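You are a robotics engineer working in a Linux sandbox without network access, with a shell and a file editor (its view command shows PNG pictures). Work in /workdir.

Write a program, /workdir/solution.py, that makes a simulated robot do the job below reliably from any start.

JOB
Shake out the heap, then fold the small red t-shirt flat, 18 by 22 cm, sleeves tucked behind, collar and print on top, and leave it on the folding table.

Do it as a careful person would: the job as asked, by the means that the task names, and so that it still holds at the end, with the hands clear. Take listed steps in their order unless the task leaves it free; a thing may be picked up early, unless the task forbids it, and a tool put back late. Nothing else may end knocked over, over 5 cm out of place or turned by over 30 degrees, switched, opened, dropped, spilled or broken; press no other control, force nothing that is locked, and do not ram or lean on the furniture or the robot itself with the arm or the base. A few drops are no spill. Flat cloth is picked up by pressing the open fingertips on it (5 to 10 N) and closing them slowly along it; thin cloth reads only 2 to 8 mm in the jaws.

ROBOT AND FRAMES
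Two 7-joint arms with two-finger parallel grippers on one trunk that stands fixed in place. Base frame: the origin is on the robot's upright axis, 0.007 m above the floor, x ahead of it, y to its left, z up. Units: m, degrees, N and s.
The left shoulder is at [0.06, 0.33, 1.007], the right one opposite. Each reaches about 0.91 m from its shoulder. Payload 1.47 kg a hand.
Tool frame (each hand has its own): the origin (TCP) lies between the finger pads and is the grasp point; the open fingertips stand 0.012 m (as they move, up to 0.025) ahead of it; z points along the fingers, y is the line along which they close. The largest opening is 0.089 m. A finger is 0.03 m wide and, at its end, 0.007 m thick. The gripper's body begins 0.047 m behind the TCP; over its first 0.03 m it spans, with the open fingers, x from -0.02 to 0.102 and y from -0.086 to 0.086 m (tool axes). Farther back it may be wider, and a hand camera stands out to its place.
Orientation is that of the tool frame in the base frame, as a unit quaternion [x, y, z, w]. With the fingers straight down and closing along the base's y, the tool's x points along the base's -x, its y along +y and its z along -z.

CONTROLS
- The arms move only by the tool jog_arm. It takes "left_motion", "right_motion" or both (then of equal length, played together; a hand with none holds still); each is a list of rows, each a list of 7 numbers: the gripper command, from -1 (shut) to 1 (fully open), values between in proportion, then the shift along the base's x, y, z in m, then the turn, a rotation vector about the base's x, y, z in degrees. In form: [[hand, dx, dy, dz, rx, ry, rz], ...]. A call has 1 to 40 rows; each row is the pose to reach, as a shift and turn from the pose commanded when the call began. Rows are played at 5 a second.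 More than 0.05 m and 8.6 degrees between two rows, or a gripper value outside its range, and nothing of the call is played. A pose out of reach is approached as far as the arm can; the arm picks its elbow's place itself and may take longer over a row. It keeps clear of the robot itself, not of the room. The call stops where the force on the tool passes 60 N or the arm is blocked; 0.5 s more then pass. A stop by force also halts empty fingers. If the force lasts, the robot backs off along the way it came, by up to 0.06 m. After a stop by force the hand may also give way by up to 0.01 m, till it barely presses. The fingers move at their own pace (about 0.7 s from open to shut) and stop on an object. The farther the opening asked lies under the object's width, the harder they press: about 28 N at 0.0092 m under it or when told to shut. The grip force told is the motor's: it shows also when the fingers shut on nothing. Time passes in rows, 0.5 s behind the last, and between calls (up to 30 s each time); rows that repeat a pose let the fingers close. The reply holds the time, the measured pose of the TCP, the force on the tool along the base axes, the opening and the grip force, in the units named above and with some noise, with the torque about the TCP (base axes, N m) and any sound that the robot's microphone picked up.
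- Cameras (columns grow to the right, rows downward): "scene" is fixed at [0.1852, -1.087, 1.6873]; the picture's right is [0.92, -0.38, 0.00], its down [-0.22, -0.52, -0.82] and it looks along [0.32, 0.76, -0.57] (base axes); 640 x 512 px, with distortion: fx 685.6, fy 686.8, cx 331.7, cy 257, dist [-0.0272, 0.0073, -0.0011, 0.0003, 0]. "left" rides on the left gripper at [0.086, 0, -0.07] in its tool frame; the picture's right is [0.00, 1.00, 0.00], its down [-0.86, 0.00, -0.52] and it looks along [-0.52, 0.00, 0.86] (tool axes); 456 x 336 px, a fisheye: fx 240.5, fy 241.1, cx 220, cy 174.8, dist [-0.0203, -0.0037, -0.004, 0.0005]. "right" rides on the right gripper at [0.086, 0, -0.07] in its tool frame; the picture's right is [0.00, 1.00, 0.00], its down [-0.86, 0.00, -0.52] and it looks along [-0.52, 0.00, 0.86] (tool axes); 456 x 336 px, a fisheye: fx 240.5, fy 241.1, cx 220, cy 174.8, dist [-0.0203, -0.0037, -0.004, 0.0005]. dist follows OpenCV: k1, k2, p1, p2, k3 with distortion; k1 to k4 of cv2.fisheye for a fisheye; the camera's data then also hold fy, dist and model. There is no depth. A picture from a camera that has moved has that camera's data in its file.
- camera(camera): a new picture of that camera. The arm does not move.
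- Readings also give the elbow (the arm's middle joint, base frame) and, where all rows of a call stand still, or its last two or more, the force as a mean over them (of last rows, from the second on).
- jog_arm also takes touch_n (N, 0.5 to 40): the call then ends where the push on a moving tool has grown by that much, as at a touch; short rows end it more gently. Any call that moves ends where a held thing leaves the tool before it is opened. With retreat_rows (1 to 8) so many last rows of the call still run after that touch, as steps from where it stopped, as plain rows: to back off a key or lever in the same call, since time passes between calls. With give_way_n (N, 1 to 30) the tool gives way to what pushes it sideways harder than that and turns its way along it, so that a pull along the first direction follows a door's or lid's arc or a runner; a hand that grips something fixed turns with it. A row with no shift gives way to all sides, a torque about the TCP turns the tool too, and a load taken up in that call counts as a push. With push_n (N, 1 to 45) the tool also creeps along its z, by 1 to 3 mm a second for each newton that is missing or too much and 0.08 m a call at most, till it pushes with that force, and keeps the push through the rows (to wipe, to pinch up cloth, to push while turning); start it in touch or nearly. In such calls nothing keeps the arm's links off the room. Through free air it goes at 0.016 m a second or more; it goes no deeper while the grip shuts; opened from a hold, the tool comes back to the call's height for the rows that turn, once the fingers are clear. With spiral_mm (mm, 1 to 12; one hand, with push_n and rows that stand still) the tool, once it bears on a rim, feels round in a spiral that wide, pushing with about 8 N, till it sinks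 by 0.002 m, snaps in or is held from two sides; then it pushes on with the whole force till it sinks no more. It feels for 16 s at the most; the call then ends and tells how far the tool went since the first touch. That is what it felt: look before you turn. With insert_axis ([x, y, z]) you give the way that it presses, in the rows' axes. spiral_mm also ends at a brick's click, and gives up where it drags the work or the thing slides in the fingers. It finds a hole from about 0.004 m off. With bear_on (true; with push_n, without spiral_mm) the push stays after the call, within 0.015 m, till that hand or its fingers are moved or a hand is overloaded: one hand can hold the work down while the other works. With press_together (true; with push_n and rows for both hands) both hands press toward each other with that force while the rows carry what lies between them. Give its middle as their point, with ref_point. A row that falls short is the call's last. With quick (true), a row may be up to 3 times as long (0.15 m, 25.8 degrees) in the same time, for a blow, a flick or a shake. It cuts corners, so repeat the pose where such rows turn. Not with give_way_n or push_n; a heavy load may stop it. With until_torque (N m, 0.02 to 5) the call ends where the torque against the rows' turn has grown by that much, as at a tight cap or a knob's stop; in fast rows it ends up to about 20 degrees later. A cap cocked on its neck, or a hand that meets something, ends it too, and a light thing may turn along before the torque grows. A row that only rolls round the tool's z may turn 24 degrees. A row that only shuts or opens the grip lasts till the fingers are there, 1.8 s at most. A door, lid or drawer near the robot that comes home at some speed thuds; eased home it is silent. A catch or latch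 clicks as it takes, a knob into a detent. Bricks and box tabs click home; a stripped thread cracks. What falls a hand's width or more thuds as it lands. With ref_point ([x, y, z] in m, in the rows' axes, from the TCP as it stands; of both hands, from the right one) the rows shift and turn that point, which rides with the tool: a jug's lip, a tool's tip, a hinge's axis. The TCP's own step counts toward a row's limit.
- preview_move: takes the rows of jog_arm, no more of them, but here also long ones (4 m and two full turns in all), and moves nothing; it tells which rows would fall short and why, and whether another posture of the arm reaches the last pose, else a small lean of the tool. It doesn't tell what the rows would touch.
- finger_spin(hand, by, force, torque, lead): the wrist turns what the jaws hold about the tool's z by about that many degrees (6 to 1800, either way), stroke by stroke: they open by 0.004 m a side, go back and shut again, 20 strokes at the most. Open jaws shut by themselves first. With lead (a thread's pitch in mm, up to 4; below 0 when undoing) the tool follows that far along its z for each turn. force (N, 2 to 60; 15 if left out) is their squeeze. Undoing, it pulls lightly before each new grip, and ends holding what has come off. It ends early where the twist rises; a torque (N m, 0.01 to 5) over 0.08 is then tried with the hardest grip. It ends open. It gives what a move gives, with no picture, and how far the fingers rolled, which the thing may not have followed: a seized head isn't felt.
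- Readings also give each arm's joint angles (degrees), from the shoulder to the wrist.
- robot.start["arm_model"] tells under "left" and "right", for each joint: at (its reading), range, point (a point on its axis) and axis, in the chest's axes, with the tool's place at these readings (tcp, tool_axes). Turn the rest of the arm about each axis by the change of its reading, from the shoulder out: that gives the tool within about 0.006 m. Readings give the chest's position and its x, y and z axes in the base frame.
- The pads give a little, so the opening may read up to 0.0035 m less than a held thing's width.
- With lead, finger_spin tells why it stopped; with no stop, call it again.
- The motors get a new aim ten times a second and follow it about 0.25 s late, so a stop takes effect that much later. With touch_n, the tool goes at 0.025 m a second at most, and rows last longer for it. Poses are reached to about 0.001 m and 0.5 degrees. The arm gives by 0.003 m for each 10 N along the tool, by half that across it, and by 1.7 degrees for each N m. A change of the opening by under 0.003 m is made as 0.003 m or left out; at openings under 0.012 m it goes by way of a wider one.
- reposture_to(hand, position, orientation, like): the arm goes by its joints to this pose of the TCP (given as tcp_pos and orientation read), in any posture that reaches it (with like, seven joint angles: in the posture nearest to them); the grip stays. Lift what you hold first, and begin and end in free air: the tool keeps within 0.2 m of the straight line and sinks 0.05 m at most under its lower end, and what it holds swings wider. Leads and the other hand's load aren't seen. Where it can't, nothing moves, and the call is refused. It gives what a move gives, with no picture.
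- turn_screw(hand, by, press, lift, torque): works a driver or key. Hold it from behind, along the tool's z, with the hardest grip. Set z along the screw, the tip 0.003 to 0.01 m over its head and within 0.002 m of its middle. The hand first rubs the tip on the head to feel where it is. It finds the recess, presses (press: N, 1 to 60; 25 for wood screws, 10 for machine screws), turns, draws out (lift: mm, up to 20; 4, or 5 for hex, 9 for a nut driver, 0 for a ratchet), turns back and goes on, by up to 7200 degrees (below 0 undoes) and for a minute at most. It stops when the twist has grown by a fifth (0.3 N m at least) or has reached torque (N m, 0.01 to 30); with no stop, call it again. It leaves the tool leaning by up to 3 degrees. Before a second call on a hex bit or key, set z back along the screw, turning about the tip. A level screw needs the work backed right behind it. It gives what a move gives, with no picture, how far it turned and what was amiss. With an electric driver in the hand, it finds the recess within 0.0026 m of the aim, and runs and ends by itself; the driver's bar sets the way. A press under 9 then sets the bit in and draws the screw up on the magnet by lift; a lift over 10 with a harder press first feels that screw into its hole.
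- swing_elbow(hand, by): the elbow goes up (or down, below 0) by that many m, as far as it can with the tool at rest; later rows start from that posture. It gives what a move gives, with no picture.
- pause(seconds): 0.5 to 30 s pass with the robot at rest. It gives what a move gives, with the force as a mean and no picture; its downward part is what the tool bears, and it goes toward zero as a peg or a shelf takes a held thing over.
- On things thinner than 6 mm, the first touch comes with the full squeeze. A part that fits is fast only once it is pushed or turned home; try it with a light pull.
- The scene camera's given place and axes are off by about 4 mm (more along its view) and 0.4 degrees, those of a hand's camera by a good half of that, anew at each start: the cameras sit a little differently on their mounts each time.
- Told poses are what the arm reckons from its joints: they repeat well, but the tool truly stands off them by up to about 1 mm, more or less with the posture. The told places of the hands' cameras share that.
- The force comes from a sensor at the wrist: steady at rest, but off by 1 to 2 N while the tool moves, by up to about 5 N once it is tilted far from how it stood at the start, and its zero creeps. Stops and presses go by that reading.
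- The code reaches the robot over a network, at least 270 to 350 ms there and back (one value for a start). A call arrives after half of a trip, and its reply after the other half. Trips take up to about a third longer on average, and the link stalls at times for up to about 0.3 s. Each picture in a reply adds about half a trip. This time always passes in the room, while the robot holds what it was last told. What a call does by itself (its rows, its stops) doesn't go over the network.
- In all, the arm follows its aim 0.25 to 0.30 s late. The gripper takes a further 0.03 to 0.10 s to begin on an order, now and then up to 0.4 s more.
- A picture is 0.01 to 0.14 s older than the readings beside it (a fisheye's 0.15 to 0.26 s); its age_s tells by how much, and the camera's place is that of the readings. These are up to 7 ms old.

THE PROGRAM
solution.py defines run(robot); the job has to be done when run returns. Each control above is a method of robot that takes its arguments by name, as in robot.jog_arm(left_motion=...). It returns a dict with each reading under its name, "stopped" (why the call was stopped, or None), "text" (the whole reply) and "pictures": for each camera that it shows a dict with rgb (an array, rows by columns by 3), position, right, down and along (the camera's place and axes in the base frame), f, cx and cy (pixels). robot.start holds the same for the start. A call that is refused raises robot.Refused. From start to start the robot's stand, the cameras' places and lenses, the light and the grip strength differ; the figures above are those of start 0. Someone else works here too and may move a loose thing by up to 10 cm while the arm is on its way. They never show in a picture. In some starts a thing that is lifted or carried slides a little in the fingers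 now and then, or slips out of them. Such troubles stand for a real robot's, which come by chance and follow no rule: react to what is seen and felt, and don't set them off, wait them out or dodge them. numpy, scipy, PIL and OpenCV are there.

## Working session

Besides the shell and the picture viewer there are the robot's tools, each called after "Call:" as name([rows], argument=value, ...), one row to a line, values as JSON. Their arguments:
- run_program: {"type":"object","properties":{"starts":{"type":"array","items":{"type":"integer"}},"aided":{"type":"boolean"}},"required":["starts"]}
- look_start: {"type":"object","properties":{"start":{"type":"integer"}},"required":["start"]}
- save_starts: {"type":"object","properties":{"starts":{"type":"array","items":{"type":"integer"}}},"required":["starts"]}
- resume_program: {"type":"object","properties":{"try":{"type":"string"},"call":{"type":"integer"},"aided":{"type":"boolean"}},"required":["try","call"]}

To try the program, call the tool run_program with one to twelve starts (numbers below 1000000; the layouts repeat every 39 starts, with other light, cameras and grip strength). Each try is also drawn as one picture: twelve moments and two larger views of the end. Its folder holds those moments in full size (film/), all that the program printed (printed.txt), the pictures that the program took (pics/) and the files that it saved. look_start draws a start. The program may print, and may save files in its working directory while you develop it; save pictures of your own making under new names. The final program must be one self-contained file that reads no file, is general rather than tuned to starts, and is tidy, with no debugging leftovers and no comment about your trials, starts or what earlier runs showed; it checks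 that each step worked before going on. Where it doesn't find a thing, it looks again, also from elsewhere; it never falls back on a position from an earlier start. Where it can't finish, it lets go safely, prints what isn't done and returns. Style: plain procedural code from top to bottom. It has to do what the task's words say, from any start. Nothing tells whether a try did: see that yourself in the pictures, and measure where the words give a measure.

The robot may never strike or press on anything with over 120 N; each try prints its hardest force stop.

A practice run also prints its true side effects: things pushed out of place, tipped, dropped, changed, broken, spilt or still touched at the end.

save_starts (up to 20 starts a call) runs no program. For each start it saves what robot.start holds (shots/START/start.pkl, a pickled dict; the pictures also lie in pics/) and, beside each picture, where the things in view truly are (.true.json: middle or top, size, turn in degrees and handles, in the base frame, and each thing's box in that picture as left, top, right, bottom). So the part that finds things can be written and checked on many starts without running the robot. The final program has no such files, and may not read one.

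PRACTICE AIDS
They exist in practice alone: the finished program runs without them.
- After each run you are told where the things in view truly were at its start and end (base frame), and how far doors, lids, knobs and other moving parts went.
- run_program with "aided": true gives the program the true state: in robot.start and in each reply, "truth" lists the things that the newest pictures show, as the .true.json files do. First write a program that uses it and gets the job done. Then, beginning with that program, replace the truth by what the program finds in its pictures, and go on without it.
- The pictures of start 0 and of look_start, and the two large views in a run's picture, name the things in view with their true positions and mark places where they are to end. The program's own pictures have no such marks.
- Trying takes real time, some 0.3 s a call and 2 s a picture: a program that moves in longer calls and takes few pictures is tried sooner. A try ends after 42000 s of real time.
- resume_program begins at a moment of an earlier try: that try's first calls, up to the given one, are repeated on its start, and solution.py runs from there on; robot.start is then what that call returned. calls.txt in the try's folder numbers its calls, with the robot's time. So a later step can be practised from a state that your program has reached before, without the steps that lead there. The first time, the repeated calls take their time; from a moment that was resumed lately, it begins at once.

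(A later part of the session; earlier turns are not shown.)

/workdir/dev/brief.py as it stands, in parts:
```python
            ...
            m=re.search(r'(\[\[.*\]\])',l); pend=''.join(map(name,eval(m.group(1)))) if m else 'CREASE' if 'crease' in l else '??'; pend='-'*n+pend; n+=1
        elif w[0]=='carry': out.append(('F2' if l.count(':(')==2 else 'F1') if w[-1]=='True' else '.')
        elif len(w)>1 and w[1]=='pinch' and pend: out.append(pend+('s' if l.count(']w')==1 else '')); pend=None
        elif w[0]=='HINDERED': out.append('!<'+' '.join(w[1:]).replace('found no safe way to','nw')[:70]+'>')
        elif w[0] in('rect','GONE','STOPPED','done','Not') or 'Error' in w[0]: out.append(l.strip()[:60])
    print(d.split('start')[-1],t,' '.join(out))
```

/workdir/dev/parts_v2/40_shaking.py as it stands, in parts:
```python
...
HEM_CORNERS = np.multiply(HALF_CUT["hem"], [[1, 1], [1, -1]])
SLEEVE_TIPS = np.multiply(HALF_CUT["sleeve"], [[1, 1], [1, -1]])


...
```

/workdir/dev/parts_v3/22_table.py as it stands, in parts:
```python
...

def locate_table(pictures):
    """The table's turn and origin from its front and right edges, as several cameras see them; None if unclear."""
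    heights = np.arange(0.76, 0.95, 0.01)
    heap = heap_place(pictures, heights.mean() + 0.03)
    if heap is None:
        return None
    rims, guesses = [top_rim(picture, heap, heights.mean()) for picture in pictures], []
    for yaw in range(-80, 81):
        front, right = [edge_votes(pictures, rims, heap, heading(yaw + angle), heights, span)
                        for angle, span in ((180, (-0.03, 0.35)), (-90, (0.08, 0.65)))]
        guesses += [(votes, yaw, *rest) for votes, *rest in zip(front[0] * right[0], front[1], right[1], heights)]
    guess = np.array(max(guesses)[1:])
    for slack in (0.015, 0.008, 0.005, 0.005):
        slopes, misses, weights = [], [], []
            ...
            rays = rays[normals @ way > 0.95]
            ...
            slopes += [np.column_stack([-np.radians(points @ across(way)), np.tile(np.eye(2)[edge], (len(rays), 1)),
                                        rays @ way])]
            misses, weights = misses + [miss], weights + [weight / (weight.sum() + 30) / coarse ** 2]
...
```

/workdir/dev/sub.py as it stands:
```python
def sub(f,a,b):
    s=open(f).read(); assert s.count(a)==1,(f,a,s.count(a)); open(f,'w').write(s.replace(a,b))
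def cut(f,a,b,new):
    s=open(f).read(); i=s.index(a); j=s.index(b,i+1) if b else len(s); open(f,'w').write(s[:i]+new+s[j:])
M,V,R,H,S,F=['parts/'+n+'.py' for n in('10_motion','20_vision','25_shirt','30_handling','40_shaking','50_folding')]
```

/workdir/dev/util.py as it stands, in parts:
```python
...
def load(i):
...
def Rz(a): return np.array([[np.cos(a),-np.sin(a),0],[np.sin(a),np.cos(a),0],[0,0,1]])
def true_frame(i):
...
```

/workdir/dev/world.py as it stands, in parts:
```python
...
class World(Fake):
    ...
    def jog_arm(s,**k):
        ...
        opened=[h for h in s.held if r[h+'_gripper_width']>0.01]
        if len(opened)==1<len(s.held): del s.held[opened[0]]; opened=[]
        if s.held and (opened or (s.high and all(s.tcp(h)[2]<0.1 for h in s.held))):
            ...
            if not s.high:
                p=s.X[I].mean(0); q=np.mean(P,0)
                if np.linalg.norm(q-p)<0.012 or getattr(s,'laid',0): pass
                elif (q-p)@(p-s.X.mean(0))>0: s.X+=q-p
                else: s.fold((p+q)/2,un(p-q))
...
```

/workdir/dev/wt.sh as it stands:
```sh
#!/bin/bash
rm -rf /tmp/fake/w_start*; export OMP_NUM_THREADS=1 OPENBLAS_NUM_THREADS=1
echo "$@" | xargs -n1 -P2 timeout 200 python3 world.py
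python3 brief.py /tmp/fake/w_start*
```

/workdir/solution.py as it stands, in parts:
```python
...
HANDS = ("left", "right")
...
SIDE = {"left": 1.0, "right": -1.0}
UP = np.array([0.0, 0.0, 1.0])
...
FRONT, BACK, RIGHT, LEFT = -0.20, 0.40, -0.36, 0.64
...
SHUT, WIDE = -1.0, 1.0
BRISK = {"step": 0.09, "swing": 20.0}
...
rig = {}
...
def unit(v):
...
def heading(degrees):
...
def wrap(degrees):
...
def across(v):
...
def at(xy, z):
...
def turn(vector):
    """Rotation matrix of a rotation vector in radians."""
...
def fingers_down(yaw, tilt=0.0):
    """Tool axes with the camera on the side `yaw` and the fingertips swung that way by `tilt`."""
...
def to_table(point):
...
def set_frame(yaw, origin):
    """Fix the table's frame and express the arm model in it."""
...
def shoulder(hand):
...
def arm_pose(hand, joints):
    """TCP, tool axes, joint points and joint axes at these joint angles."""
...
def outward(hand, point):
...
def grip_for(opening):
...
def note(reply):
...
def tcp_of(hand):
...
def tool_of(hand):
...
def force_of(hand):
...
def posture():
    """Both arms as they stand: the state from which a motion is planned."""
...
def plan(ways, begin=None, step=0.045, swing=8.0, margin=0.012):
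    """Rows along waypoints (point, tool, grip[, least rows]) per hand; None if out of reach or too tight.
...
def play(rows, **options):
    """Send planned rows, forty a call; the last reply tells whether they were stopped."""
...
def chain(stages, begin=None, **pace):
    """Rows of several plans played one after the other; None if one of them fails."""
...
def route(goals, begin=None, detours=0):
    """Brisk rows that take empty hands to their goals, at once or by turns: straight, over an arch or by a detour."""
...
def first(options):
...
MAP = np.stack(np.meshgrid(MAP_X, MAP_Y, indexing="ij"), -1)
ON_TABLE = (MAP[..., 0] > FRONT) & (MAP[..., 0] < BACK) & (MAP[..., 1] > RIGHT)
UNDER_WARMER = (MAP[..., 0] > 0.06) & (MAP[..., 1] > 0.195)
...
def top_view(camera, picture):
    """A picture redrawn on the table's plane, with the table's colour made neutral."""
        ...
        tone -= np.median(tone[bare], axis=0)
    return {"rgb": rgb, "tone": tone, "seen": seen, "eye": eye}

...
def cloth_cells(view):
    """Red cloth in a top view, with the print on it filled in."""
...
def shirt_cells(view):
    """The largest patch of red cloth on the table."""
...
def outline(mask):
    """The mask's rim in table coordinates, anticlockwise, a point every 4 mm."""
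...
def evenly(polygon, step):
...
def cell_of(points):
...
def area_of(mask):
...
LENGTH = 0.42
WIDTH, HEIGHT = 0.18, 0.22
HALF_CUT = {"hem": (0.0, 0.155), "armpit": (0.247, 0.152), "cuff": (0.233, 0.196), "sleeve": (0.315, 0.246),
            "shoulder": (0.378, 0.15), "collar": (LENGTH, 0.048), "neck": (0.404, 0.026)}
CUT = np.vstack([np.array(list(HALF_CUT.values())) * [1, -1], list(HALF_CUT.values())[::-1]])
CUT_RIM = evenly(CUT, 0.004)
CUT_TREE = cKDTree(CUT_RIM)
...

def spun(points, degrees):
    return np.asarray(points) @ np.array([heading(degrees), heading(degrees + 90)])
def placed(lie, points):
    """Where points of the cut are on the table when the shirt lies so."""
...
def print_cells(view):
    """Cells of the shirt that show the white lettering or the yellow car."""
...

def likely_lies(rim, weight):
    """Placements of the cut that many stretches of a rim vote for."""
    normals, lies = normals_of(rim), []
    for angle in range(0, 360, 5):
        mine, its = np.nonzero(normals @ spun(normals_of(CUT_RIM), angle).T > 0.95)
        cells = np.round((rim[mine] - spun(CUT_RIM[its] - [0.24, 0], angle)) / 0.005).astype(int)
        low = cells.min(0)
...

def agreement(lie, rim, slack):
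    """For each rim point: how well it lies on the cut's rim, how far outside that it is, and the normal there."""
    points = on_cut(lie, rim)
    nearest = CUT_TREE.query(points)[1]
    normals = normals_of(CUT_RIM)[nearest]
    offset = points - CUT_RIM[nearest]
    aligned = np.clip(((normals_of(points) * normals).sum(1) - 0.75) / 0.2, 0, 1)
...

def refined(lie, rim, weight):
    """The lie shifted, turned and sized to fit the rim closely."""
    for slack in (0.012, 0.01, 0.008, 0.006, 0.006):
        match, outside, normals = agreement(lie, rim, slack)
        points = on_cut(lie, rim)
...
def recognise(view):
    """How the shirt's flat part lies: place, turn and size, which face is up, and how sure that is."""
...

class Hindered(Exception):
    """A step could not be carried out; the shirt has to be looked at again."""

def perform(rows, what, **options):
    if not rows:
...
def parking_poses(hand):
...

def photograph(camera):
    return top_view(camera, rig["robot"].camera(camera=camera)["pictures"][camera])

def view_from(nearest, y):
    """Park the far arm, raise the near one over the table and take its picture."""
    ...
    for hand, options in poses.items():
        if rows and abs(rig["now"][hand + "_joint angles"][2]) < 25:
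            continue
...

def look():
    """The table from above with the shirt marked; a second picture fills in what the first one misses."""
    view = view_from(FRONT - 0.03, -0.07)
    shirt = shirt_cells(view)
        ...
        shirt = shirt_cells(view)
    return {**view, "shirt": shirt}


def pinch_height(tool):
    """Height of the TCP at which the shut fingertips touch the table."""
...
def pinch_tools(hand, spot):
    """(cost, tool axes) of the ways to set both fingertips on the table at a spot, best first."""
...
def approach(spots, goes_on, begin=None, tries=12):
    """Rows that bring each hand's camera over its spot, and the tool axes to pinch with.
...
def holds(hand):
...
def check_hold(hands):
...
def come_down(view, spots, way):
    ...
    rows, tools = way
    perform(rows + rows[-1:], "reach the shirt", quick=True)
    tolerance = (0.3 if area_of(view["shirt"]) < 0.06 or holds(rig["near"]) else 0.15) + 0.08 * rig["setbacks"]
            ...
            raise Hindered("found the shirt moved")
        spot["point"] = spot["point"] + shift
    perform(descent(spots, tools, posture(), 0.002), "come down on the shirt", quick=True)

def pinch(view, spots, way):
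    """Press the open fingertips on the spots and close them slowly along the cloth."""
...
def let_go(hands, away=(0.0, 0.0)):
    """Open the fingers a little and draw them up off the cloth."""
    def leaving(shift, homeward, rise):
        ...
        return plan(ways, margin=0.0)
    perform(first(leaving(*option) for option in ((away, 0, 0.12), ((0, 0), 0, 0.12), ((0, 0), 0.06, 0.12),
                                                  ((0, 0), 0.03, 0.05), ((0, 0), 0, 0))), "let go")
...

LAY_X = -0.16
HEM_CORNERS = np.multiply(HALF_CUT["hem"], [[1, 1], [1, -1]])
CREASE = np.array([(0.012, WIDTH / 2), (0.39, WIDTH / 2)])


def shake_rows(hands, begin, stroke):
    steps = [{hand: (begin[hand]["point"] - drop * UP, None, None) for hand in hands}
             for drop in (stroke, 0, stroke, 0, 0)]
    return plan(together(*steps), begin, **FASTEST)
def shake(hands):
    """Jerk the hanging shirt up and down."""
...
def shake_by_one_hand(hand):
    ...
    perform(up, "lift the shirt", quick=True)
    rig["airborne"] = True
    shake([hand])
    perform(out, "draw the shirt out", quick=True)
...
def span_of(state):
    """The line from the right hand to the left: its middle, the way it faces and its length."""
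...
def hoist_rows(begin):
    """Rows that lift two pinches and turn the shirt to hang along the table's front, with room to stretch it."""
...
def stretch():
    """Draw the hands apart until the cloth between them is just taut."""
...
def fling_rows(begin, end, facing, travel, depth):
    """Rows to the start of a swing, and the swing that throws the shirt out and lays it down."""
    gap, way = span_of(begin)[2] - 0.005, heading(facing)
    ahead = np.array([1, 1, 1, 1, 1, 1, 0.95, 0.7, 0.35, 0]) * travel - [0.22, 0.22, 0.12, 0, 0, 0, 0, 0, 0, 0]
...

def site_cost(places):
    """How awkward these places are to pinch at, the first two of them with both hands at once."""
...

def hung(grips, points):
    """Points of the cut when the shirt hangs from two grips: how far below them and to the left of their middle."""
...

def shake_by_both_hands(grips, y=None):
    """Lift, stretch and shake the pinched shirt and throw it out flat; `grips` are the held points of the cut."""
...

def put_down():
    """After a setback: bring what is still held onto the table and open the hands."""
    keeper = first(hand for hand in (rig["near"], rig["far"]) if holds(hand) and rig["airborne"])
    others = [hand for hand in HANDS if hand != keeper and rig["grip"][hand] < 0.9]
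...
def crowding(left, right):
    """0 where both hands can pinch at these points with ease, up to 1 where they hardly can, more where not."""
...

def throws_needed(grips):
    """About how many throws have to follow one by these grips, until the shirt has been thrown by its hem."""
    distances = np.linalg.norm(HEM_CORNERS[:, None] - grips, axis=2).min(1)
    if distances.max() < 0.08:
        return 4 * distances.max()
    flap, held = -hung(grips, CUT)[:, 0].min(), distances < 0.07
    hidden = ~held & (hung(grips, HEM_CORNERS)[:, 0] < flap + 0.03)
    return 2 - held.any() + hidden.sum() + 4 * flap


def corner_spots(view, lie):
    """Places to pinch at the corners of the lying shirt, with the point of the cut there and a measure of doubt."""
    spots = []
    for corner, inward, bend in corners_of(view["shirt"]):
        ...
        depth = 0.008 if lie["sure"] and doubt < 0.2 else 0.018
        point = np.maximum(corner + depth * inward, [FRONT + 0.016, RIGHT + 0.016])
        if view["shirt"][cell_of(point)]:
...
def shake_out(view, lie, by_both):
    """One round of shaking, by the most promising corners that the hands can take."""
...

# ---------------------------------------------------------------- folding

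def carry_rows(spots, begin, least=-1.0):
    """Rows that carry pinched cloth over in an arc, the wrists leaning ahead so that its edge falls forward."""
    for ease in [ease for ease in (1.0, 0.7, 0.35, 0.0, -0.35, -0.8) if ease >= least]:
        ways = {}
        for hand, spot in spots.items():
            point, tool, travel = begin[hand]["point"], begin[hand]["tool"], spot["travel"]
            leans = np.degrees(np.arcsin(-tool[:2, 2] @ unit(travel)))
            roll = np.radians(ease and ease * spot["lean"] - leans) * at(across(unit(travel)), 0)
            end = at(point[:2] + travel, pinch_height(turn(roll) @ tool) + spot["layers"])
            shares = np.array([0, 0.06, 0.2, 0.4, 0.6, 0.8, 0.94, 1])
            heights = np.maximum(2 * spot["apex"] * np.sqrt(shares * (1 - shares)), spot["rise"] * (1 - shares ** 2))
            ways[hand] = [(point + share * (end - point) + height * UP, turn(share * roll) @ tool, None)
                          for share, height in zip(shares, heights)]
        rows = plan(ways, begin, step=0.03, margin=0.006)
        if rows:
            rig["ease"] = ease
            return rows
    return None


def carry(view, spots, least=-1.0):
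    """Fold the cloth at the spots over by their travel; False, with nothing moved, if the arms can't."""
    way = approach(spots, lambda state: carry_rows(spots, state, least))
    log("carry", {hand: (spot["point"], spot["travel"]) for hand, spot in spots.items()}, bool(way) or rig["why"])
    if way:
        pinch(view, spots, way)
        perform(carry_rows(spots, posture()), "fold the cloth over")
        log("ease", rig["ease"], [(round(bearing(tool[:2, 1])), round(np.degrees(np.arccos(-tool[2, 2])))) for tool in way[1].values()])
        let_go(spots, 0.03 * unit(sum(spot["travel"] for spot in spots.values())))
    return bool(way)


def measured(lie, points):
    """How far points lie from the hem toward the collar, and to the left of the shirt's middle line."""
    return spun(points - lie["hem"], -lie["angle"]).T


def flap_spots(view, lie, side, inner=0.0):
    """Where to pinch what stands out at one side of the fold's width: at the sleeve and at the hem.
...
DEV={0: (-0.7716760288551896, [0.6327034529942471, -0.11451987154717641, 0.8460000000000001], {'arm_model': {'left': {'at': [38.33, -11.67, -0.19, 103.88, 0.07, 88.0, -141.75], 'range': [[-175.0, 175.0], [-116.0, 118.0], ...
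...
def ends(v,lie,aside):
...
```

```bash
cd /workdir/dev; python3 - <<'E'
from sub import *
T='parts/22_table.py'
# ---- table
sub(T,'def locate_table(pictures):','def locate_table(pictures, heights):')
sub(T,'    heights = np.arange(0.76, 0.95, 0.01)\n','')
sub(T,'rays @ way])]','rays @ way * (len(heights) > 1)])]')
# ---- shirt patterns
cut(R,'CUT_RIM = ','def spun','''STRIP = np.array([(0, -1), (0.4, -1), (LENGTH, -0.53), (LENGTH, 0.53), (0.4, 1), (0, 1)]) * [1, WIDTH / 2]
PRINT_MIDDLE, PRINT_SIZE = np.array([0.287, 0.0]), np.array([0.115, 0.135])


def normals_of(rim):
    return -across(unit(np.roll(rim, -2, 0) - np.roll(rim, 2, 0)).T).T


def pattern_of(*polygons):
    rims = [evenly(polygon, 0.004) for polygon in polygons]
    return cKDTree(np.vstack(rims)), np.vstack([normals_of(rim) for rim in rims])


SPREAD, PARTLY_FOLDED = pattern_of(CUT), pattern_of(CUT, STRIP)


''')
sub(R,'def likely_lies(rim, weight):','def likely_lies(rim, weight, pattern, angles):')
sub(R,'for angle in range(0, 360, 5):','for angle in angles:')
sub(R,'spun(normals_of(CUT_RIM), angle)','spun(pattern[1], angle)')
sub(R,'CUT_RIM[its]','pattern[0].data[its]')
sub(R,'def agreement(lie, rim, slack):','def agreement(lie, rim, pattern, slack):')
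sub(R,'''CUT_TREE.query(points)[1]
    normals = normals_of(CUT_RIM)[nearest]
    offset = points - CUT_RIM[nearest]''','''pattern[0].query(points)[1]
    offset, normals = points - pattern[0].data[nearest], pattern[1][nearest]''')
sub(R,'def refined(lie, rim, weight):','def refined(lie, rim, weight, pattern):')
sub(R,'= agreement(lie, rim, slack)','= agreement(lie, rim, pattern, slack)')
sub(R,'''likely_lies(rim, weight):
        lie = refined(lie, rim, weight)
        match = agreement(lie, rim, 0.007)[0]''','''likely_lies(rim, weight, SPREAD, range(0, 360, 5)):
        lie = refined(lie, rim, weight, SPREAD)
        match = agreement(lie, rim, SPREAD, 0.007)[0]''')
open(R,'a').write('''

def tracked(view, earlier):
    """How the partly folded shirt lies, given roughly how it should; None if it has lost its shape."""
    rim = outline(view["shirt"])
    weight = np.ones(len(rim))
    guesses = [earlier] + likely_lies(rim, weight, PARTLY_FOLDED, earlier["angle"] + np.arange(-30, 31, 5))
    lies = [refined(lie, rim, weight, PARTLY_FOLDED) for lie in guesses]
    scores = [agreement(lie, rim, PARTLY_FOLDED, 0.014)[0].mean()
              - min(np.linalg.norm(lie["hem"] - earlier["hem"]), 0.06) for lie in lies]
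    log("tracked", max(scores), lies[np.argmax(scores)])
    return lies[np.argmax(scores)] if max(scores) > 0.35 else None
''')
# ---- handling
sub(H,'[2]) < 25','[2]) < 35')
sub(H,'''def look():
    """The table from above with the shirt marked; a second picture fills in what the first one misses."""
    view = view_from(FRONT - 0.03, -0.07)''','''def look(y):
    """The table from above with the shirt marked; a second picture fills in what the first one misses."""
    view = view_from(FRONT - 0.03, np.clip(y + (0, 0, 0.15, -0.1)[rig["setbacks"] % 4], -0.17, 0.1))''')
sub(H,'''    return {**view, "shirt": shirt}
''','''    if area_of(shirt) < 0.008:
        raise Hindered("could not find the shirt on the table")
    return {**view, "shirt": shirt}


def turn_camera_out(hand):
    """Roll the wrist to the middle of its range, which brings the camera to the far side of the hand."""
    joints = posture()[hand]["joints"]
    halfway = turn(-0.45 * np.radians(joints[6]) * arm_pose(hand, joints)[3][6]) @ tool_of(hand)
    ways = ([((point + tcp_of(hand)) / 2 + 0.04 * UP, halfway, None), (point + 0.08 * UP, tool, None)]
            for point, tool, _ in parking_poses(hand))
    perform(first(plan({hand: way}, margin=0.03, **BRISK) for way in ways), "turn the hand", quick=True)


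def feel_table(pictures):
    """Touch a bare place of the table with the near hand; gives the top's height in the base frame."""
    hand, cloth = rig["near"], np.any([cloth_cells(top_view(*picture)) for picture in pictures.items()], axis=0)
    places = sorted(itertools.product((0.0, 0.1), (-0.26, -0.15, 0.0)),
                    key=lambda place: (np.linalg.norm(MAP[cloth] - place, axis=1) < 0.15).sum())
    rows = first(route({hand: (at(place, 0.06), fingers_down(outward(hand, np.array(place))), grip_for(0.03))})
                 for place in places)
    perform(rows, "reach the table", quick=True)
    rows = plan({hand: [(at(tcp_of(hand), -0.005), None, None)]}, step=0.004, margin=-1)
    if not rows or not play(rows, touch_n=4)["stopped"]:
        raise Hindered("did not feel the table where it was seen")
    height = rig["origin"][2] + tcp_of(hand)[2] - pinch_height(tool_of(hand)) + 0.0003 * force_of(hand)[2]
    log("felt", height - ORG[2], force_of(hand))
    let_go([hand])
    return height


def find_table():
    """Fix the table's frame: roughly from the first pictures, then its height by touch and its edges from above."""
    robot, pictures = rig["robot"], rig["start"]["pictures"]
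    for _ in range(3):
        found = locate_table(list(pictures.values()), np.arange(0.76, 0.95, 0.01))
        if found:
            break
        back_and_up = [[WIDE, -0.02, 0, 0.04, 0, 0, 0]] * 2
        note(robot.jog_arm(left_motion=back_and_up, right_motion=back_and_up))
        pictures = {camera: picture_by(camera) for camera in pictures}
    else:
        raise Hindered("could not find the shirt and the table")
    set_frame(*found)
    rig["near"], rig["far"] = sorted(HANDS, key=lambda hand: np.linalg.norm(shoulder(hand)[:2] - [0, -0.05]))
    for hand in (rig["far"], rig["near"]):
        turn_camera_out(hand)
    height = feel_table(pictures)
    set_frame(rig["yaw"], at(rig["origin"], height))
    above = view_from(FRONT - 0.06, -0.07)["picture"]
    found = locate_table([above, above, *pictures.values()], np.array([height]))
    if found and np.linalg.norm(found[1] - rig["origin"]) < 0.04:
        set_frame(*found)
''')
sub(H,'''def photograph(camera):
    return top_view(camera, rig["robot"].camera(camera=camera)["pictures"][camera])''','''def picture_by(camera):
    return rig["robot"].camera(camera=camera)["pictures"][camera]


def photograph(camera):
    return top_view(camera, picture_by(camera))''')
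sub(V,'return {"rgb": rgb, "tone": tone, "seen": seen, "eye": eye}','return {"picture": picture, "tone": tone, "seen": seen}')
sub(H,'perform(rows + rows[-1:], "reach the shirt", quick=True)','perform(rows + 2 * rows[-1:], "reach the shirt", quick=True)')
sub(H,'''        spot["point"] = spot["point"] + shift
''','''        log("shift", shift, wrong)
        spot["point"] = np.maximum(spot["point"] + shift, SAFELY_ON)
''')
sub(H,'''class Hindered''','''SAFELY_ON = np.array([FRONT, RIGHT]) + 0.016


class Hindered''')
cut(H,'    perform(first(leaving',None,'''    options = [(away, 0, 0.12)] + [((0, 0), homeward, rise) for rise in (0.12, 0.05) for homeward in (0, 0.06, -0.05)]
    rows = first(leaving(*option) for option in options)
    if not rows:
        state = posture()
        rows = [{"moving": hands, **{hand: {**state[hand], "point": tcp_of(hand) + rise * UP, "grip": grip_for(0.03)}
                                     for hand in hands}} for rise in (0, 0, 0.02, 0.04)]
    perform(rows, "let go")
''')
# ---- shaking
sub(S,'LAY_X = -0.16\n','')
sub(S,'CREASE = np.array([(0.012, WIDTH / 2), (0.39, WIDTH / 2)])\n','SLEEVE_TIPS = np.multiply(HALF_CUT["sleeve"], [[1, 1], [1, -1]])\n')
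sub(S,'''    steps = [{hand: (begin[hand]["point"] - drop * UP, None, None) for hand in hands}
             for drop in (stroke, 0, stroke, 0, 0)]''','''    middle = np.mean([begin[hand]["point"] for hand in hands], axis=0)
    steps = [{hand: (middle + 0.96 * (begin[hand]["point"] - middle) - drop * UP, None, None) for hand in hands}
             for drop in (stroke, 0, stroke, 0, 0)]''')
sub(S,'span_of(begin)[2] - 0.005','span_of(begin)[2] - 0.008')
cut(S,'def site_cost','def hung','''def awkwardness(places):
    """How far these places lie beyond where the hands can pinch: over the table's end or by the towel warmer."""
    beyond = np.maximum(-0.31 - places[:, 1], places[:, 1] - np.interp(places[:, 0], [-0.1, 0], [0.2, 0.12]))
    return 40 * (beyond.clip(0) ** 2).sum()


def lay_sites(gap, depth, x, grips):
    """Where the hands may end, which way they throw and how far they travel back, best first.

    The shirt should land where its next corners are easy to pinch."""
    final, sites = grips is not None and throws_needed(grips) < 0.9, []
    wanted = [(0.25, 0.2), (0.25, -0.2)] if grips is None else hung(grips, CUT if final else HEM_CORNERS)
    for facing, middle in itertools.product((0,) if final else (0, 15, -15), np.arange(-0.22, 0.08, 0.01)):
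        half = gap / 2 * heading(facing + 90)
        end = np.array([x + abs(half[0]), middle])
        places = end + spun(wanted, facing)
        cost = awkwardness(np.vstack([places, end + half, end - half])) * (3 if final else 1) + 0.004 * abs(facing)
        if not final:
            cost += 0.3 * min(crowding(*places), crowding(*places[::-1]), 1.5) ** 2
        for travel in np.arange(0, 0.25, 0.03):
            if all(np.linalg.norm(at(end + travel * heading(facing) + SIDE[hand] * half, min(depth + 0.09, 0.47))
                                  - shoulder(hand)) < 0.89 for hand in HANDS):
                sites.append((cost - travel, end, facing, travel))
    return [site[1:] for site in sorted(sites, key=lambda site: site[0])]


''')
cut(S,'def shake_by_both_hands','def put_down','''def slide_rows(shift):
    ways = {hand: [(tcp_of(hand) + shift, None, None, 2)] for hand in HANDS}
    return plan(ways, step=0.03, margin=0.004)


def release_safely():
    """Let go of the thrown shirt. If little of it is seen on the table, draw it further on first, lest it slide off."""
    landed = np.zeros_like(ON_TABLE)
    for camera in ("scene", *HANDS):
        landed |= shirt_cells(photograph(camera)) & ON_TABLE
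        if area_of(landed & (MAP[..., 0] > 0.03)) > 0.012:
            return let_go(HANDS, (-0.015, 0.0))
    log("short landing", area_of(landed))
    inward = np.arange(-0.06 - span_of(posture())[0][0], 0.02, -0.02)
    if len(inward):
        perform(first(slide_rows([shift, 0, 0.01]) for shift in inward), "get the shirt onto the table")
    let_go(HANDS)


def shake_by_both_hands(grips):
    """Lift, stretch and shake the pinched shirt and throw it out flat; `grips` are the held points of the cut."""
    perform(hoist_rows(posture()), "lift the shirt", quick=True)
    check_hold(HANDS)
    stretch()
    shake(HANDS)
    stretch()
    gap = span_of(posture())[2]
    if grips is not None and abs(np.linalg.norm(grips[0] - grips[1]) - gap) < 0.06:
        below = hung(grips, CUT)[:, 0]
        depth, x = max(below.max(), 0.27), np.interp(-below.min(), [0.05, 0.15], [-0.15, -0.11])
    else:
        grips, depth, x = None, np.interp(gap, [0.36, 0.46], [0.35, 0.29]), -0.115
    ready, swing = first(fling_rows(posture(), *site, depth) for site in lay_sites(gap, depth, x, grips)) or (None, None)
    perform(ready, "carry the shirt", quick=True)
    perform(swing, "lay the shirt out", quick=True)
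    log("laid", gap, span_of(swing[3])[0] - span_of(swing[-1])[0], span_of(swing[-1])[:2])
    smoothing = slide_rows([-0.02, 0, 0])
    if smoothing and grips is not None:
        perform(smoothing, "draw the shirt smooth")
    release_safely()


''')
sub(S,'    rig["airborne"] = True\n    shake([hand])','    shake([hand])')
sub(S,'''def put_down():
    """After a setback: bring what is still held onto the table and open the hands."""''','''def put_down(shaking):
    """After a setback: open the hands. A shirt that is being shaken is drawn out along the table first."""''')
sub(S,'holds(hand) and rig["airborne"]','holds(hand) and shaking')
cut(S,'def throws_needed','def corner_spots','''def throws_needed(grips):
    """About how many throws have to follow one by these grips, until the shirt lies flat on its face."""
    distances = np.linalg.norm(HEM_CORNERS[:, None] - grips, axis=2).min(1)
    face_down = across(grips[1] - grips[0]) @ ([0.22, 0.0] - grips[0]) > 0
    if distances.max() < 0.08:
        return 4 * distances.max() + (0 if face_down else 1.5)
    flap, held = -hung(grips, CUT)[:, 0].min(), distances < 0.07
    hidden = ~held & (hung(grips, HEM_CORNERS)[:, 0] < flap + 0.03)
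    needed = 1 if held[HANDS.index(rig["far"])] else 1.7 if held.any() else 2.3
    return needed * (0.5 if face_down and held.any() and flap < 0.04 else 1) + hidden.sum() + 4 * flap


''')
sub(S,'CUT_TREE.query','SPREAD[0].query')
sub(S,'[FRONT + 0.016, RIGHT + 0.016]','SAFELY_ON')
open(F,'w').write('''

# ---------------------------------------------------------------- folding

HALF_STRIP = WIDTH / 2 - 0.003


def fold_way(spot, point, tool, lean):
    """Waypoints that carry a pinch over in an arc. The wrist leans ahead, so that the cloth's edge falls forward."""
    way, shares = unit(spot["travel"]), np.array([0, 0.06, 0.2, 0.4, 0.6, 0.8, 0.94, 1])
    roll = at(across(way), 0) * (0 if lean is None else np.radians(lean) - np.arcsin(-tool[:2, 2] @ way))
    last = turn(roll) @ tool
    end = at(point[:2] + spot["travel"] + 0.02 * (tool - last)[:2, 2], pinch_height(last) + 0.014)
    heights = np.maximum(2 * spot["apex"] * np.sqrt(shares * (1 - shares)), spot["rise"] * (1 - shares ** 2))
    return [(point + share * (end - point) + height * UP, turn(share * roll) @ tool, None)
            for share, height in zip(shares, heights)]


def drag_way(spot, point, tool, turning):
    """Waypoints that drag a pinch along its path; the wrist takes part in the cloth's turn by the share `turning`."""
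    return [(point + at(shift, 0.009), turn(np.radians(turning * angle) * UP) @ tool, None)
            for shift, angle in spot["path"]]


def carrying(spots, way_of, styles, begin):
    """Rows that carry the pinches in the first of the styles that the arms can do."""
    return first(plan({hand: way_of(spot, begin[hand]["point"], begin[hand]["tool"], style)
                       for hand, spot in spots.items()}, begin, step=0.03, margin=0.006) for style in styles)


def way_to_carry(spots, way_of, styles):
    return approach(spots, lambda state: carrying(spots, way_of, styles, state))


def carry(view, spots, way_of, styles, makeshifts):
    """Pinch the spots, carry them and let go; False, with nothing moved, if the arms can't."""
    way = way_to_carry(spots, way_of, styles)
    log("carry", {hand: (spot["point"], spot.get("travel"), spot.get("rise")) for hand, spot in spots.items()}, styles, bool(way) or rig["why"])
    if way:
        pinch(view, spots, way)
        perform(carrying(spots, way_of, styles + makeshifts, posture()), "carry the cloth")
        let_go(spots, 0.02 * unit(sum(spot.get("travel", np.zeros(2)) for spot in spots.values())))
    return bool(way)


def fold(view, options):
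    """Fold by the first of these sets of spots that the arms can manage."""
    return any(carry(view, spots, fold_way, leans, (None, 0, -20, -40))
               for spots in options for leans in ((45, 25), (None, -25)))


def measured(lie, points):
    """How far points lie from the hem toward the collar, and to the left of the shirt's middle line."""
    return spun(points - lie["hem"], -lie["angle"]).T


def flap_spots(view, lie):
    """Spots from which to fold in what stands out beside the strip: sleeves first, then the hem's corners."""
    rim = outline(view["shirt"])
    along, aside = measured(lie, rim)
    edges = [np.median(np.append(aside[(abs(along - 0.3) < 0.08) & (side * aside > 0)], side)) for side in (1, -1)]
    creases = [edge - np.sign(edge) * HALF_STRIP for edge in edges if abs(edge) < 0.125]
    aside, spots = aside - np.mean(creases or 0), []
    for sleeve, side in itertools.product((True, False), (1, -1)):
        tip = np.argmax(np.where(along > 0.2, side * aside + 0.2 * along, -1) if sleeve else
                        np.where(along < 0.16, side * aside - 0.15 * along, -1))
        excess = side * aside[tip] - HALF_STRIP
        inward = unit(MAP[view["shirt"] & (np.linalg.norm(MAP - rim[tip], axis=-1) < 0.04)].mean(0) - rim[tip])
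        travel = max(2 * excess - 0.005, 0.1) if sleeve else 2 * excess + 0.02
        if excess > (0.028 if sleeve else 0.016):
            spots.append({"point": np.maximum(rim[tip] + 0.011 * inward, SAFELY_ON), "closing": lie["angle"] + 90,
                          "leeway": 90, "opening": 0.035, "travel": travel * heading(lie["angle"] - 90 * side),
                          "rise": 0.005, "apex": 0.01 + travel / 4, "sleeve": sleeve})
    log("edges", edges, [spot["travel"] for spot in spots])
    return sorted(spots, key=lambda spot: (not spot["sleeve"], len(pinch_tools(rig["near"], spot))))


def ready_to_fold(view, lie):
    """Whether the shirt lies flat on its face, with its sleeves and hem within reach."""
    if not lie["sure"] or lie["face_up"] or area_of(view["shirt"]) < 0.105:
        return False
    marks = np.array([(0.05, 0.154, 0.024), (0.13, 0.153, 0.018), (0.2, 0.152, 0.018), (0.395, 0.11, 0.016),
                      (0.41, 0.07, 0.014), (0.0, 0.09, 0.03), (0.0, 0.0, 0.03), (*HALF_CUT["sleeve"], SLEEVE_SLACK)])
    off = cKDTree(lie["rim"]).query([placed(lie, marks[:, :2] * [1, side]) for side in (1, -1)])[0]
    log("marks", *[" ".join(str(round(1000 * value)) for value in row) for row in off])
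    return np.all(off < marks[:, 2]) and all(
        any(way_to_carry({hand: spot}, fold_way, (25, None, -25)) for hand in (rig["near"], rig["far"]))
        for spot in flap_spots(view, lie))


def fold_flap(view, spot):
    if not fold(view, [{hand: spot} for hand in (rig["near"], rig["far"])]):
        raise Hindered("could not reach the shirt's side")


def strip_lie(view, lie):
    """The lie set along the middle of the strip that is left once both sides are folded in."""
    along, aside = measured(lie, MAP[view["shirt"]])
    slope, offset = np.polyfit(along, aside, 1)
    return {"hem": lie["hem"] + spun([along.max() - LENGTH, offset], lie["angle"]), "size": 1.0,
            "angle": lie["angle"] + np.degrees(np.arctan(slope))}


def strip_corners(view, lie):
    """Points just inside the strip's corners, in the shirt's own axes: the shoulders, then the hem's ends."""
    rim = measured(lie, outline(view["shirt"])).T
    return np.array([rim[np.argmax(rim @ [end, 1.2 * side])] - [0.01 * end, 0.012 * side]
                     for end in (1, -1) for side in (1, -1)])


def halving_spots(lie, corners, rise):
    """Spots for both hands at the strip's shoulders. Lifting them by `rise` draws the hem nearer, for a shorter way."""
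    drawn = np.interp(rise, [0.01, 0.19, 0.233], [0, 0.105, 0.15])
    travel = -(2 * (corners[:2, 0].mean() - LENGTH + HEIGHT) - 0.04 - drawn) * heading(lie["angle"])
    points = np.maximum(placed(lie, corners[:2]), SAFELY_ON)
    points = min(points, points[::-1], key=lambda pair: crowding(*pair) + crowding(*pair + travel))
    return {hand: {"point": point, "closing": lie["angle"], "leeway": 90, "opening": 0.035, "travel": travel,
                   "rise": rise, "apex": 0.12} for hand, point in zip(HANDS, points)}


def fold_in_half(view, lie, rises):
    """Carry both shoulders over to the hem; False, with nothing moved, if the hands can't from here."""
    return fold(view, [halving_spots(lie, strip_corners(view, lie), rise) for rise in rises])


def strip_goals(lie):
    """Lies along the table's front, as far toward the near arm as the far hand can follow; the nearest turn first."""
    side, near, far = SIDE[rig["far"]], shoulder(rig["near"])[:2], shoulder(rig["far"])[:2]
    track = np.column_stack([np.full(40, FRONT + 0.04), np.linspace(-0.28, 0.1, 40)])[::int(side)] - far
    within = (np.linalg.norm(track, axis=1) < 0.82) & (side * unit(track) @ across(near - far) > 0.175)
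    limit, goals = far[1] + track[within.argmax(), 1], []
    for toward_far, slant, shift in itertools.product((False, True), (10, 0, 20), (0, 0.03, -0.03, 0.06)):
        angle = side * (90 - slant if toward_far else -90 - slant)
        reach = LENGTH / 2 * heading(angle)[1]
        middle = min(limit + side * (abs(reach) - 0.02), 0.2 - reach) + side * shift
        goal = {"hem": np.array([FRONT + 0.022 - spun(STRIP, angle)[:, 0].min(), middle - reach]),
                "angle": angle, "size": 1.0}
        if placed(goal, STRIP)[:, 1].min() > RIGHT + 0.02 and not UNDER_WARMER[cell_of(placed(goal, STRIP))].any():
            goals.append(goal)
    return sorted(goals, key=lambda goal: abs(wrap(goal["angle"] - lie["angle"] + 35 * side)) > 90)


def dragging_spots(lie, goal, corners):
    """Pairs of spots at the strip's two ends from which it can be dragged to the goal, easiest first."""
    spin, middle = wrap(goal["angle"] - lie["angle"]), np.array([LENGTH / 2, 0])
    shares = np.linspace(0, 1, 8)
    paths = np.array([(1 - share) * placed(lie, middle) + share * placed(goal, middle)
                      + spun(corners - middle, lie["angle"] + share * spin) for share in shares])
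    paths[1:] += np.maximum(SAFELY_ON - 0.02 - paths[1:].min(1, keepdims=True), 0)
    options = []
    for pair in itertools.permutations(range(4), 2):
        reach = max(np.linalg.norm(paths[:, i] - shoulder(hand)[:2], axis=1).max() for hand, i in zip(HANDS, pair))
        if pair[0] // 2 != pair[1] // 2 and reach < 0.87:
            cost = max(crowding(*step) for step in paths[:, pair]) + (0.6 if pair[0] % 2 == pair[1] % 2 else 0)
            options.append((cost, {hand: {"point": np.maximum(paths[0, i], SAFELY_ON), "closing": lie["angle"] + 90,
                                          "leeway": 90, "opening": 0.04,
                                          "path": list(zip(paths[:, i] - paths[0, i], shares * spin))}
                                   for hand, i in zip(HANDS, pair)}))
    return [spots for cost, spots in sorted(options, key=lambda option: option[0])[:3]]


def swivel(view, lie, rises):
    """Drag the strip by its ends to where both hands can fold it in half; gives how it should lie then."""
    corners = strip_corners(view, lie)
    goals = (goal for rise in rises for goal in strip_goals(lie)[:12]
             if way_to_carry(halving_spots(goal, corners, rise), fold_way, (25, None, -25)))
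    goals, again = itertools.tee(itertools.islice(goals, 4))
    halfway = ({"hem": (lie["hem"] + goal["hem"]) / 2, "angle": lie["angle"] + wrap(goal["angle"] - lie["angle"]) / 2,
                "size": 1.0} for goal in again)
    for goal in itertools.chain(goals, halfway):
        log("goal", goal)
        if any(carry(view, spots, drag_way, (0.8, 0.4, 0), (0.2, -0.3)) for spots in dragging_spots(lie, goal, corners)):
            return goal
    raise Hindered("could not bring the shirt's shoulders within reach")


def extent(view, lie):
    """Length and width of the smallest rectangle round the cloth, the length being the side nearer to the lie's axis."""
    rim = outline(view["shirt"])
    return min((np.ptp(spun(rim, turned - lie["angle"]), axis=0) for turned in range(-20, 21)), key=np.prod)


def flaw_of(view, lie, slack):
    """What is wrong with the folded shirt; None if nothing is."""
    length, width = extent(view, lie)
    log("rect", width, length, area_of(view["shirt"]) / (length * width), area_of(print_cells(view)) * 1e4)
    if area_of(print_cells(view)) < 0.003:
        return "the print is not on top"
    if max(abs(length - HEIGHT), abs(width - WIDTH)) > slack or area_of(view["shirt"]) < 0.75 * length * width:
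        return f"the fold is uneven or off size, {100 * width:.0f} by {100 * length:.0f} cm"
    if area_of(view["shirt"] & ~ON_TABLE) > 0.0015:
        return "the shirt hangs over the table's edge"
    return None
''')
open('parts/60_main.py','w').write('''

# ---------------------------------------------------------------- the job

def persist(step, shaking, *arguments):
    """Look and do a step; after a setback put the shirt down and try that again."""
    while True:
        try:
            view = look(rig["last_y"])
            result = step(view, *arguments)
            rig["setbacks"] = 0
            return result
        except Hindered as trouble:
            log("HINDERED", *str(trouble).split(), rig["why"])
            put_down(shaking)
            rig["setbacks"] += 1
            if rig["setbacks"] > (7 if shaking else 2):
                raise


def shaking_step(view, shaken):
    """Shake the shirt once more, or give its lie once it can be folded."""
    lie = recognise(view)
    log("lie", lie["score"], lie["sure"], "up" if lie["face_up"] else "down", wrap(lie["angle"]), lie["hem"], lie["size"], "area", area_of(view["shirt"]))
    if shaken and ready_to_fold(view, lie):
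        return lie
    shake_out(view, lie, area_of(view["shirt"]) > 0.04 or shaken)
    return None


def run(robot):
    pass
''')
open('parts/60_main.py','w').write('''

# ---------------------------------------------------------------- the job

def fresh_attempt(number):
    rig["tried"] = []
    return {"number": number, "throws": 0, "lie": None, "flaps": 0, "drags": 0, "halved": False}


def next_step(attempt):
    """Look at the shirt and do what is due; True once it is folded as asked. Raises Spoilt if it has to be redone."""
    lie = attempt["lie"]
    view = look(placed(lie, [0.1 if attempt["halved"] else 0.21, 0])[1] if lie else -0.07)
    slack = min(0.02 + 0.004 * attempt["number"], 0.032)

    # Shake it out until it lies flat on its face.
    if not lie:
        lie = recognise(view)
        log("lie", lie["score"], lie["sure"], "up" if lie["face_up"] else "down", wrap(lie["angle"]), lie["hem"], lie["size"], "area", area_of(view["shirt"]))
        if not (attempt["throws"] and ready_to_fold(view, lie)):
            shake_out(view, lie, attempt["throws"] or attempt["number"])
            attempt["throws"] += 1
            return False

    # Check the finished fold.
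    if attempt["halved"]:
        flaw = flaw_of(view, lie, slack)
        if flaw:
            raise Spoilt(flaw)
        return True

    # Fold the sleeves and sides onto the back.
    lie = attempt["lie"] = tracked(view, lie)
    if not lie:
        raise Spoilt("the shirt lost its shape")
    flaps = flap_spots(view, lie)
    if flaps and attempt["flaps"] < 7:
        fold_flap(view, flaps[0])
        attempt["flaps"] += 1
        return False

    # Fold the collar's end over onto the hem's, after turning the strip to where both hands can do so.
    lie = attempt["lie"] = strip_lie(view, lie)
    length, width = extent(view, lie)
    log("strip", width, length, lie)
    if abs(width - WIDTH) > slack + STRIP_SLACK or length < 0.37 or attempt["drags"] > 3:
        raise Spoilt("the sides are not folded in evenly")
    rises = (0.01, 0.19, 0.233)
    attempt["halved"] = fold_in_half(view, lie, rises if attempt["drags"] else rises[:1])
    if not attempt["halved"]:
        attempt["lie"] = swivel(view, lie, rises)
        attempt["drags"] += 1
    return False


def shake_out_and_fold():
    """Work step by step, starting over from the shaking when a fold is spoilt."""
    attempt = fresh_attempt(0)
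    for _ in range(120):
        try:
            if next_step(attempt):
                return
            rig["setbacks"] = 0
        except Hindered as trouble:
            log("HINDERED", *str(trouble).split(), rig["why"])
            put_down(not attempt["lie"])
            rig["setbacks"] += 1
            if attempt["lie"] and (isinstance(trouble, Spoilt) or rig["setbacks"] > 3):
                attempt, rig["setbacks"] = fresh_attempt(attempt["number"] + 1), 0
            if rig["setbacks"] > 8 or attempt["number"] > 6:
                raise
    raise Hindered("the shirt would not come to lie flat")


def run(robot):
    rig.update(robot=robot, start=robot.start, now=robot.start, grip=dict.fromkeys(HANDS, WIDE), setbacks=0,
               luck=np.random.default_rng(0))
    try:
        find_table()
        shake_out_and_fold()
        print("The shirt is shaken out and folded, and lies on the table with its collar and print on top.")
    except Hindered as trouble:
        print(f"Not done: the shirt is not folded as asked ({trouble}).")
''')
sub(H,'''def perform(''','''class Spoilt(Hindered):
    """The fold came out wrong; the shirt has to be shaken out again."""


def perform(''')
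E
cat > xdev.py <<'E'

# ================= development harness
import pickle, time, builtins
def print(*a,**k):
    with open('log.txt','a') as f: builtins.print(*a,**k,file=f)
def short(v):
    if isinstance(v,np.ndarray): return str(v.round(3).tolist()) if v.size<=4 else '.'
    if isinstance(v,(float,np.floating)): return f'{v:.3f}'
    if isinstance(v,dict): return '{'+' '.join(f'{k}:{short(x)}' for k,x in v.items())+'}'
    if isinstance(v,(list,tuple)): return '('+' '.join(map(short,v))+')' if len(v)<6 else '.'
    return str(v)[:40]
def log(*a): print('  ',*map(short,a))
def status(tag=''):
    r=rig['now']
    print(f"{r['t']:.0f}s/{time.time()-rig['w']:.0f}",tag,*[f"{h[0]}{short(tcp_of(h))}w{r[h+'_gripper_width']*1000:.1f}" for h in HANDS if rig['grip'][h]<0])
def traced(*names):
    for n in names:
        def w(*a,_f=globals()[n],_n=n,**k):
            try: return _f(*a,**k)
            finally: status(_n)
        globals()[n]=w
class Spy:
    def __init__(s,r): s.r=r; s.start=r.start; s.Refused=r.Refused
    def __getattr__(s,n): return getattr(s.r,n)
    def jog_arm(s,**k):
        t=rig['now']['t']; r=s.r.jog_arm(**k); keep=lambda d:{a:b for a,b in d.items() if a.startswith(('left_','right_')) or a in('t','stopped')}
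        with open('jogs.pk','ab') as f: pickle.dump((keep(rig['now']),k,keep(r)),f)
        if r['stopped'] and 'as was asked' not in r['stopped']: print('  STOPPED',r['stopped'])
        for l in r['text'].split('\n'):
            if l and not l.startswith(('t:','left_','right_','chest','left joints','right joints','stops so','hardest','stopped in')): print('  >',l)
        return r
    def reposture_to(s,**k):
        print('  reposture',k['hand'],rig['now'][k['hand']+'_joint angles'],np.round(k['like']),rig['now']['t']); r=s.r.reposture_to(**k); print('    ->',r[k['hand']+'_joint angles'],r['t'],r['stopped']); return r
    def camera(s,camera):
        r=s.r.camera(camera=camera); rig['n']+=1
        if 'axes' not in rig: return r
        t=[t for t in r.get('truth',[]) if 'shirt' in t['name']]
        rig['truth']={k:(to_table(v) if k in('centre','corners','own_corners','neck') else v) for k,v in t[0].items()} if t else None
        tag='scene' if camera=='scene' else 'top' if tcp_of(camera)[2]>0.35 else 'near'
        pickle.dump(dict(pic=r['pictures'][camera],R=rig['axes'],o=rig['origin'],truth=rig['truth'],tag=tag,memo=rig.get('memo'),start={k:rig['start'][k] for k in('arm_model','chest position','chest axes')},r={k:v for k,v in rig['now'].items() if k not in('pictures','text','arm_model')}),open(f"s{rig['n']:03d}_{tag}_{camera}.pkl",'wb'))
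        if tag=='top': print(f"== s{rig['n']:03d} {rig['now']['t']:.0f}s",rig['truth'] and rig['truth']['lies_open'],rig['truth'] and round(rig['truth'].get('top_z',0)-rig['origin'][2],3))
        return r
class Cap(Exception): pass
_step,_find,_run=next_step,find_table,run
def next_step(attempt):
    rig['memo']=dict(attempt)
    if rig['now']['t']>(CAP2 if attempt['lie'] else CAP1) or time.time()-rig['w']>WALL+(400 if attempt['lie'] else 0): look(-0.07); raise Cap()
    return _step(attempt)
def find_table():
    if FAKE:=hasattr(rig['robot'].r,'flat'):
        set_frame(YAW,ORG); rig["near"], rig["far"] = sorted(HANDS, key=lambda hand: np.linalg.norm(shoulder(hand)[:2] - [0, -0.05]))
        for h in(rig['far'],rig['near']): turn_camera_out(h)
        feel_table(rig['start']['pictures'])
    else: _find()
    log('frame',NO,rig['yaw']-YAW,(rig['origin']-ORG)@rig['axes'])
def run(robot):
    global YAW,ORG,NO
    NO=min(DEV,key=lambda i:np.linalg.norm(np.array(DEV[i][2])-robot.start.get('left_tcp_pos',0)))
    YAW,ORG,_=DEV[NO]; rig.update(n=0,w=time.time(),why=None); variant()
    try: _run(Spy(robot))
    except Cap: print('CAP')
    except Exception:
        import traceback; print(traceback.format_exc()[-900:])
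traced('pinch','stretch','let_go')
E
cat > mk.py <<'E'
import sys
from util import *
D={}
for i in range(39):
    R,o=true_frame(i); D[i]=(np.degrees(np.arctan2(R[1,0],R[0,0])).item(),o.tolist(),load(i)['left_tcp_pos'])
src=''.join(open(f).read() for f in sorted(glob.glob('parts/[1-8]*.py')))
open('/workdir/solution.py','w').write(src+open('xdev.py').read()+f"\nDEV={D!r}\n"+open(sys.argv[1]).read())
E
cat > e15.py <<'E'
SLEEVE_SLACK,STRIP_SLACK=0.12,0.02
CAP1,CAP2,WALL=600,800,5000
def variant(): pass
E
python3 - <<'E'
from sub import *
sub('world.py','''                if np.linalg.norm(q-p)<0.012 or getattr(s,'laid',0): pass
''','''                if getattr(s,'laid',0): pass
                elif len(I)==2 and s.top<0.03:
                    a=np.angle(complex(*(P[1]-P[0]))/complex(*(s.X[I[1]]-s.X[I[0]]))); s.X=q+(s.X-p)@Rz(a)[:2,:2].T
                elif np.linalg.norm(q-p)<0.012: pass
''')
sub('world.py','''        if len(opened)==1<''','''        if not opened: s.top=max(r_[3] for h in('left','right') for r_ in k.get(h+'_motion',[]))
        if len(opened)==1<''')
sub('brief.py',"""('F2' if l.count(':(')==2 else 'F1')""","""('SW' if 'None None' in l else 'S'+l.split(')}')[0][-4:] if l.count(':(')==2 else 'F'+l.split('{')[1][0])""")
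sub('brief.py',"'done','Not')","'done','Not','The','CAP','short')")
sub('brief.py',"[:70]","[:50]")
E
python3 mk.py e15.py; sed -i 's/timeout 200/timeout 280/' wt.sh; time ./wt.sh 0 3 7 2
```

```text
0 176s |.18 |.43 HrNl short landing 0.043 |.66 HlHr |.92 HlHrs |.92 Fr |.67 Fr |.44 . . SW |.44 . S.010 |.24 rect 0.165 0.222 0.986 82.440 The shirt is shaken out and folded, and lies on the table wi
2 335s |.14 |.28 ?? |.59 ?rTl |.79 ?lHr |.74 TlNl |.88 TlHl |.88 |.88 Fr |.65 Fr |.42 . . !<could not bring the shirt's shoulders within reach> |.42 . . !<could not bring the shirt's shoulders within reach> |.42 . . !<could not bring the shirt's shoulders within reach> |.42 . . !<could not bring the shirt's shoulders within reach> |.42 |.38 -?? short landing 0.040 |.71 |.71 -?? |.71 HlHr |.88 Fr |.64 Fr |.42 . . SW |.42 . S.010 |.23 rect 0.162 0.213 0.989 78.880 The shirt is shaken out and folded, and lies on the table wi
3 160s |.16 |.23 ?? |.61 --TrSl |.8 HrTr |.86 Fl |.62 Fl |.41 . . SW |.41 . S.010 |.22 rect 0.162 0.209 0.983 77.240 The shirt is shaken out and folded, and lies on the table wi
7 159s |.21 |.43 HrNl |.66 HlHr |.92 HrTrs |.92 Fr |.67 Fr |.42 . . !<could not bring the shirt's shoulders within reach> |.42 . . !<could not bring the shirt's shoulders within reach> |.42 . . SW |.41 . . . . . . !<could not bring the shirt's shoulders within reach> |.41 . . . . . .
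real	4m53.159s
user	5m40.876s
sys	0m1.508s
```

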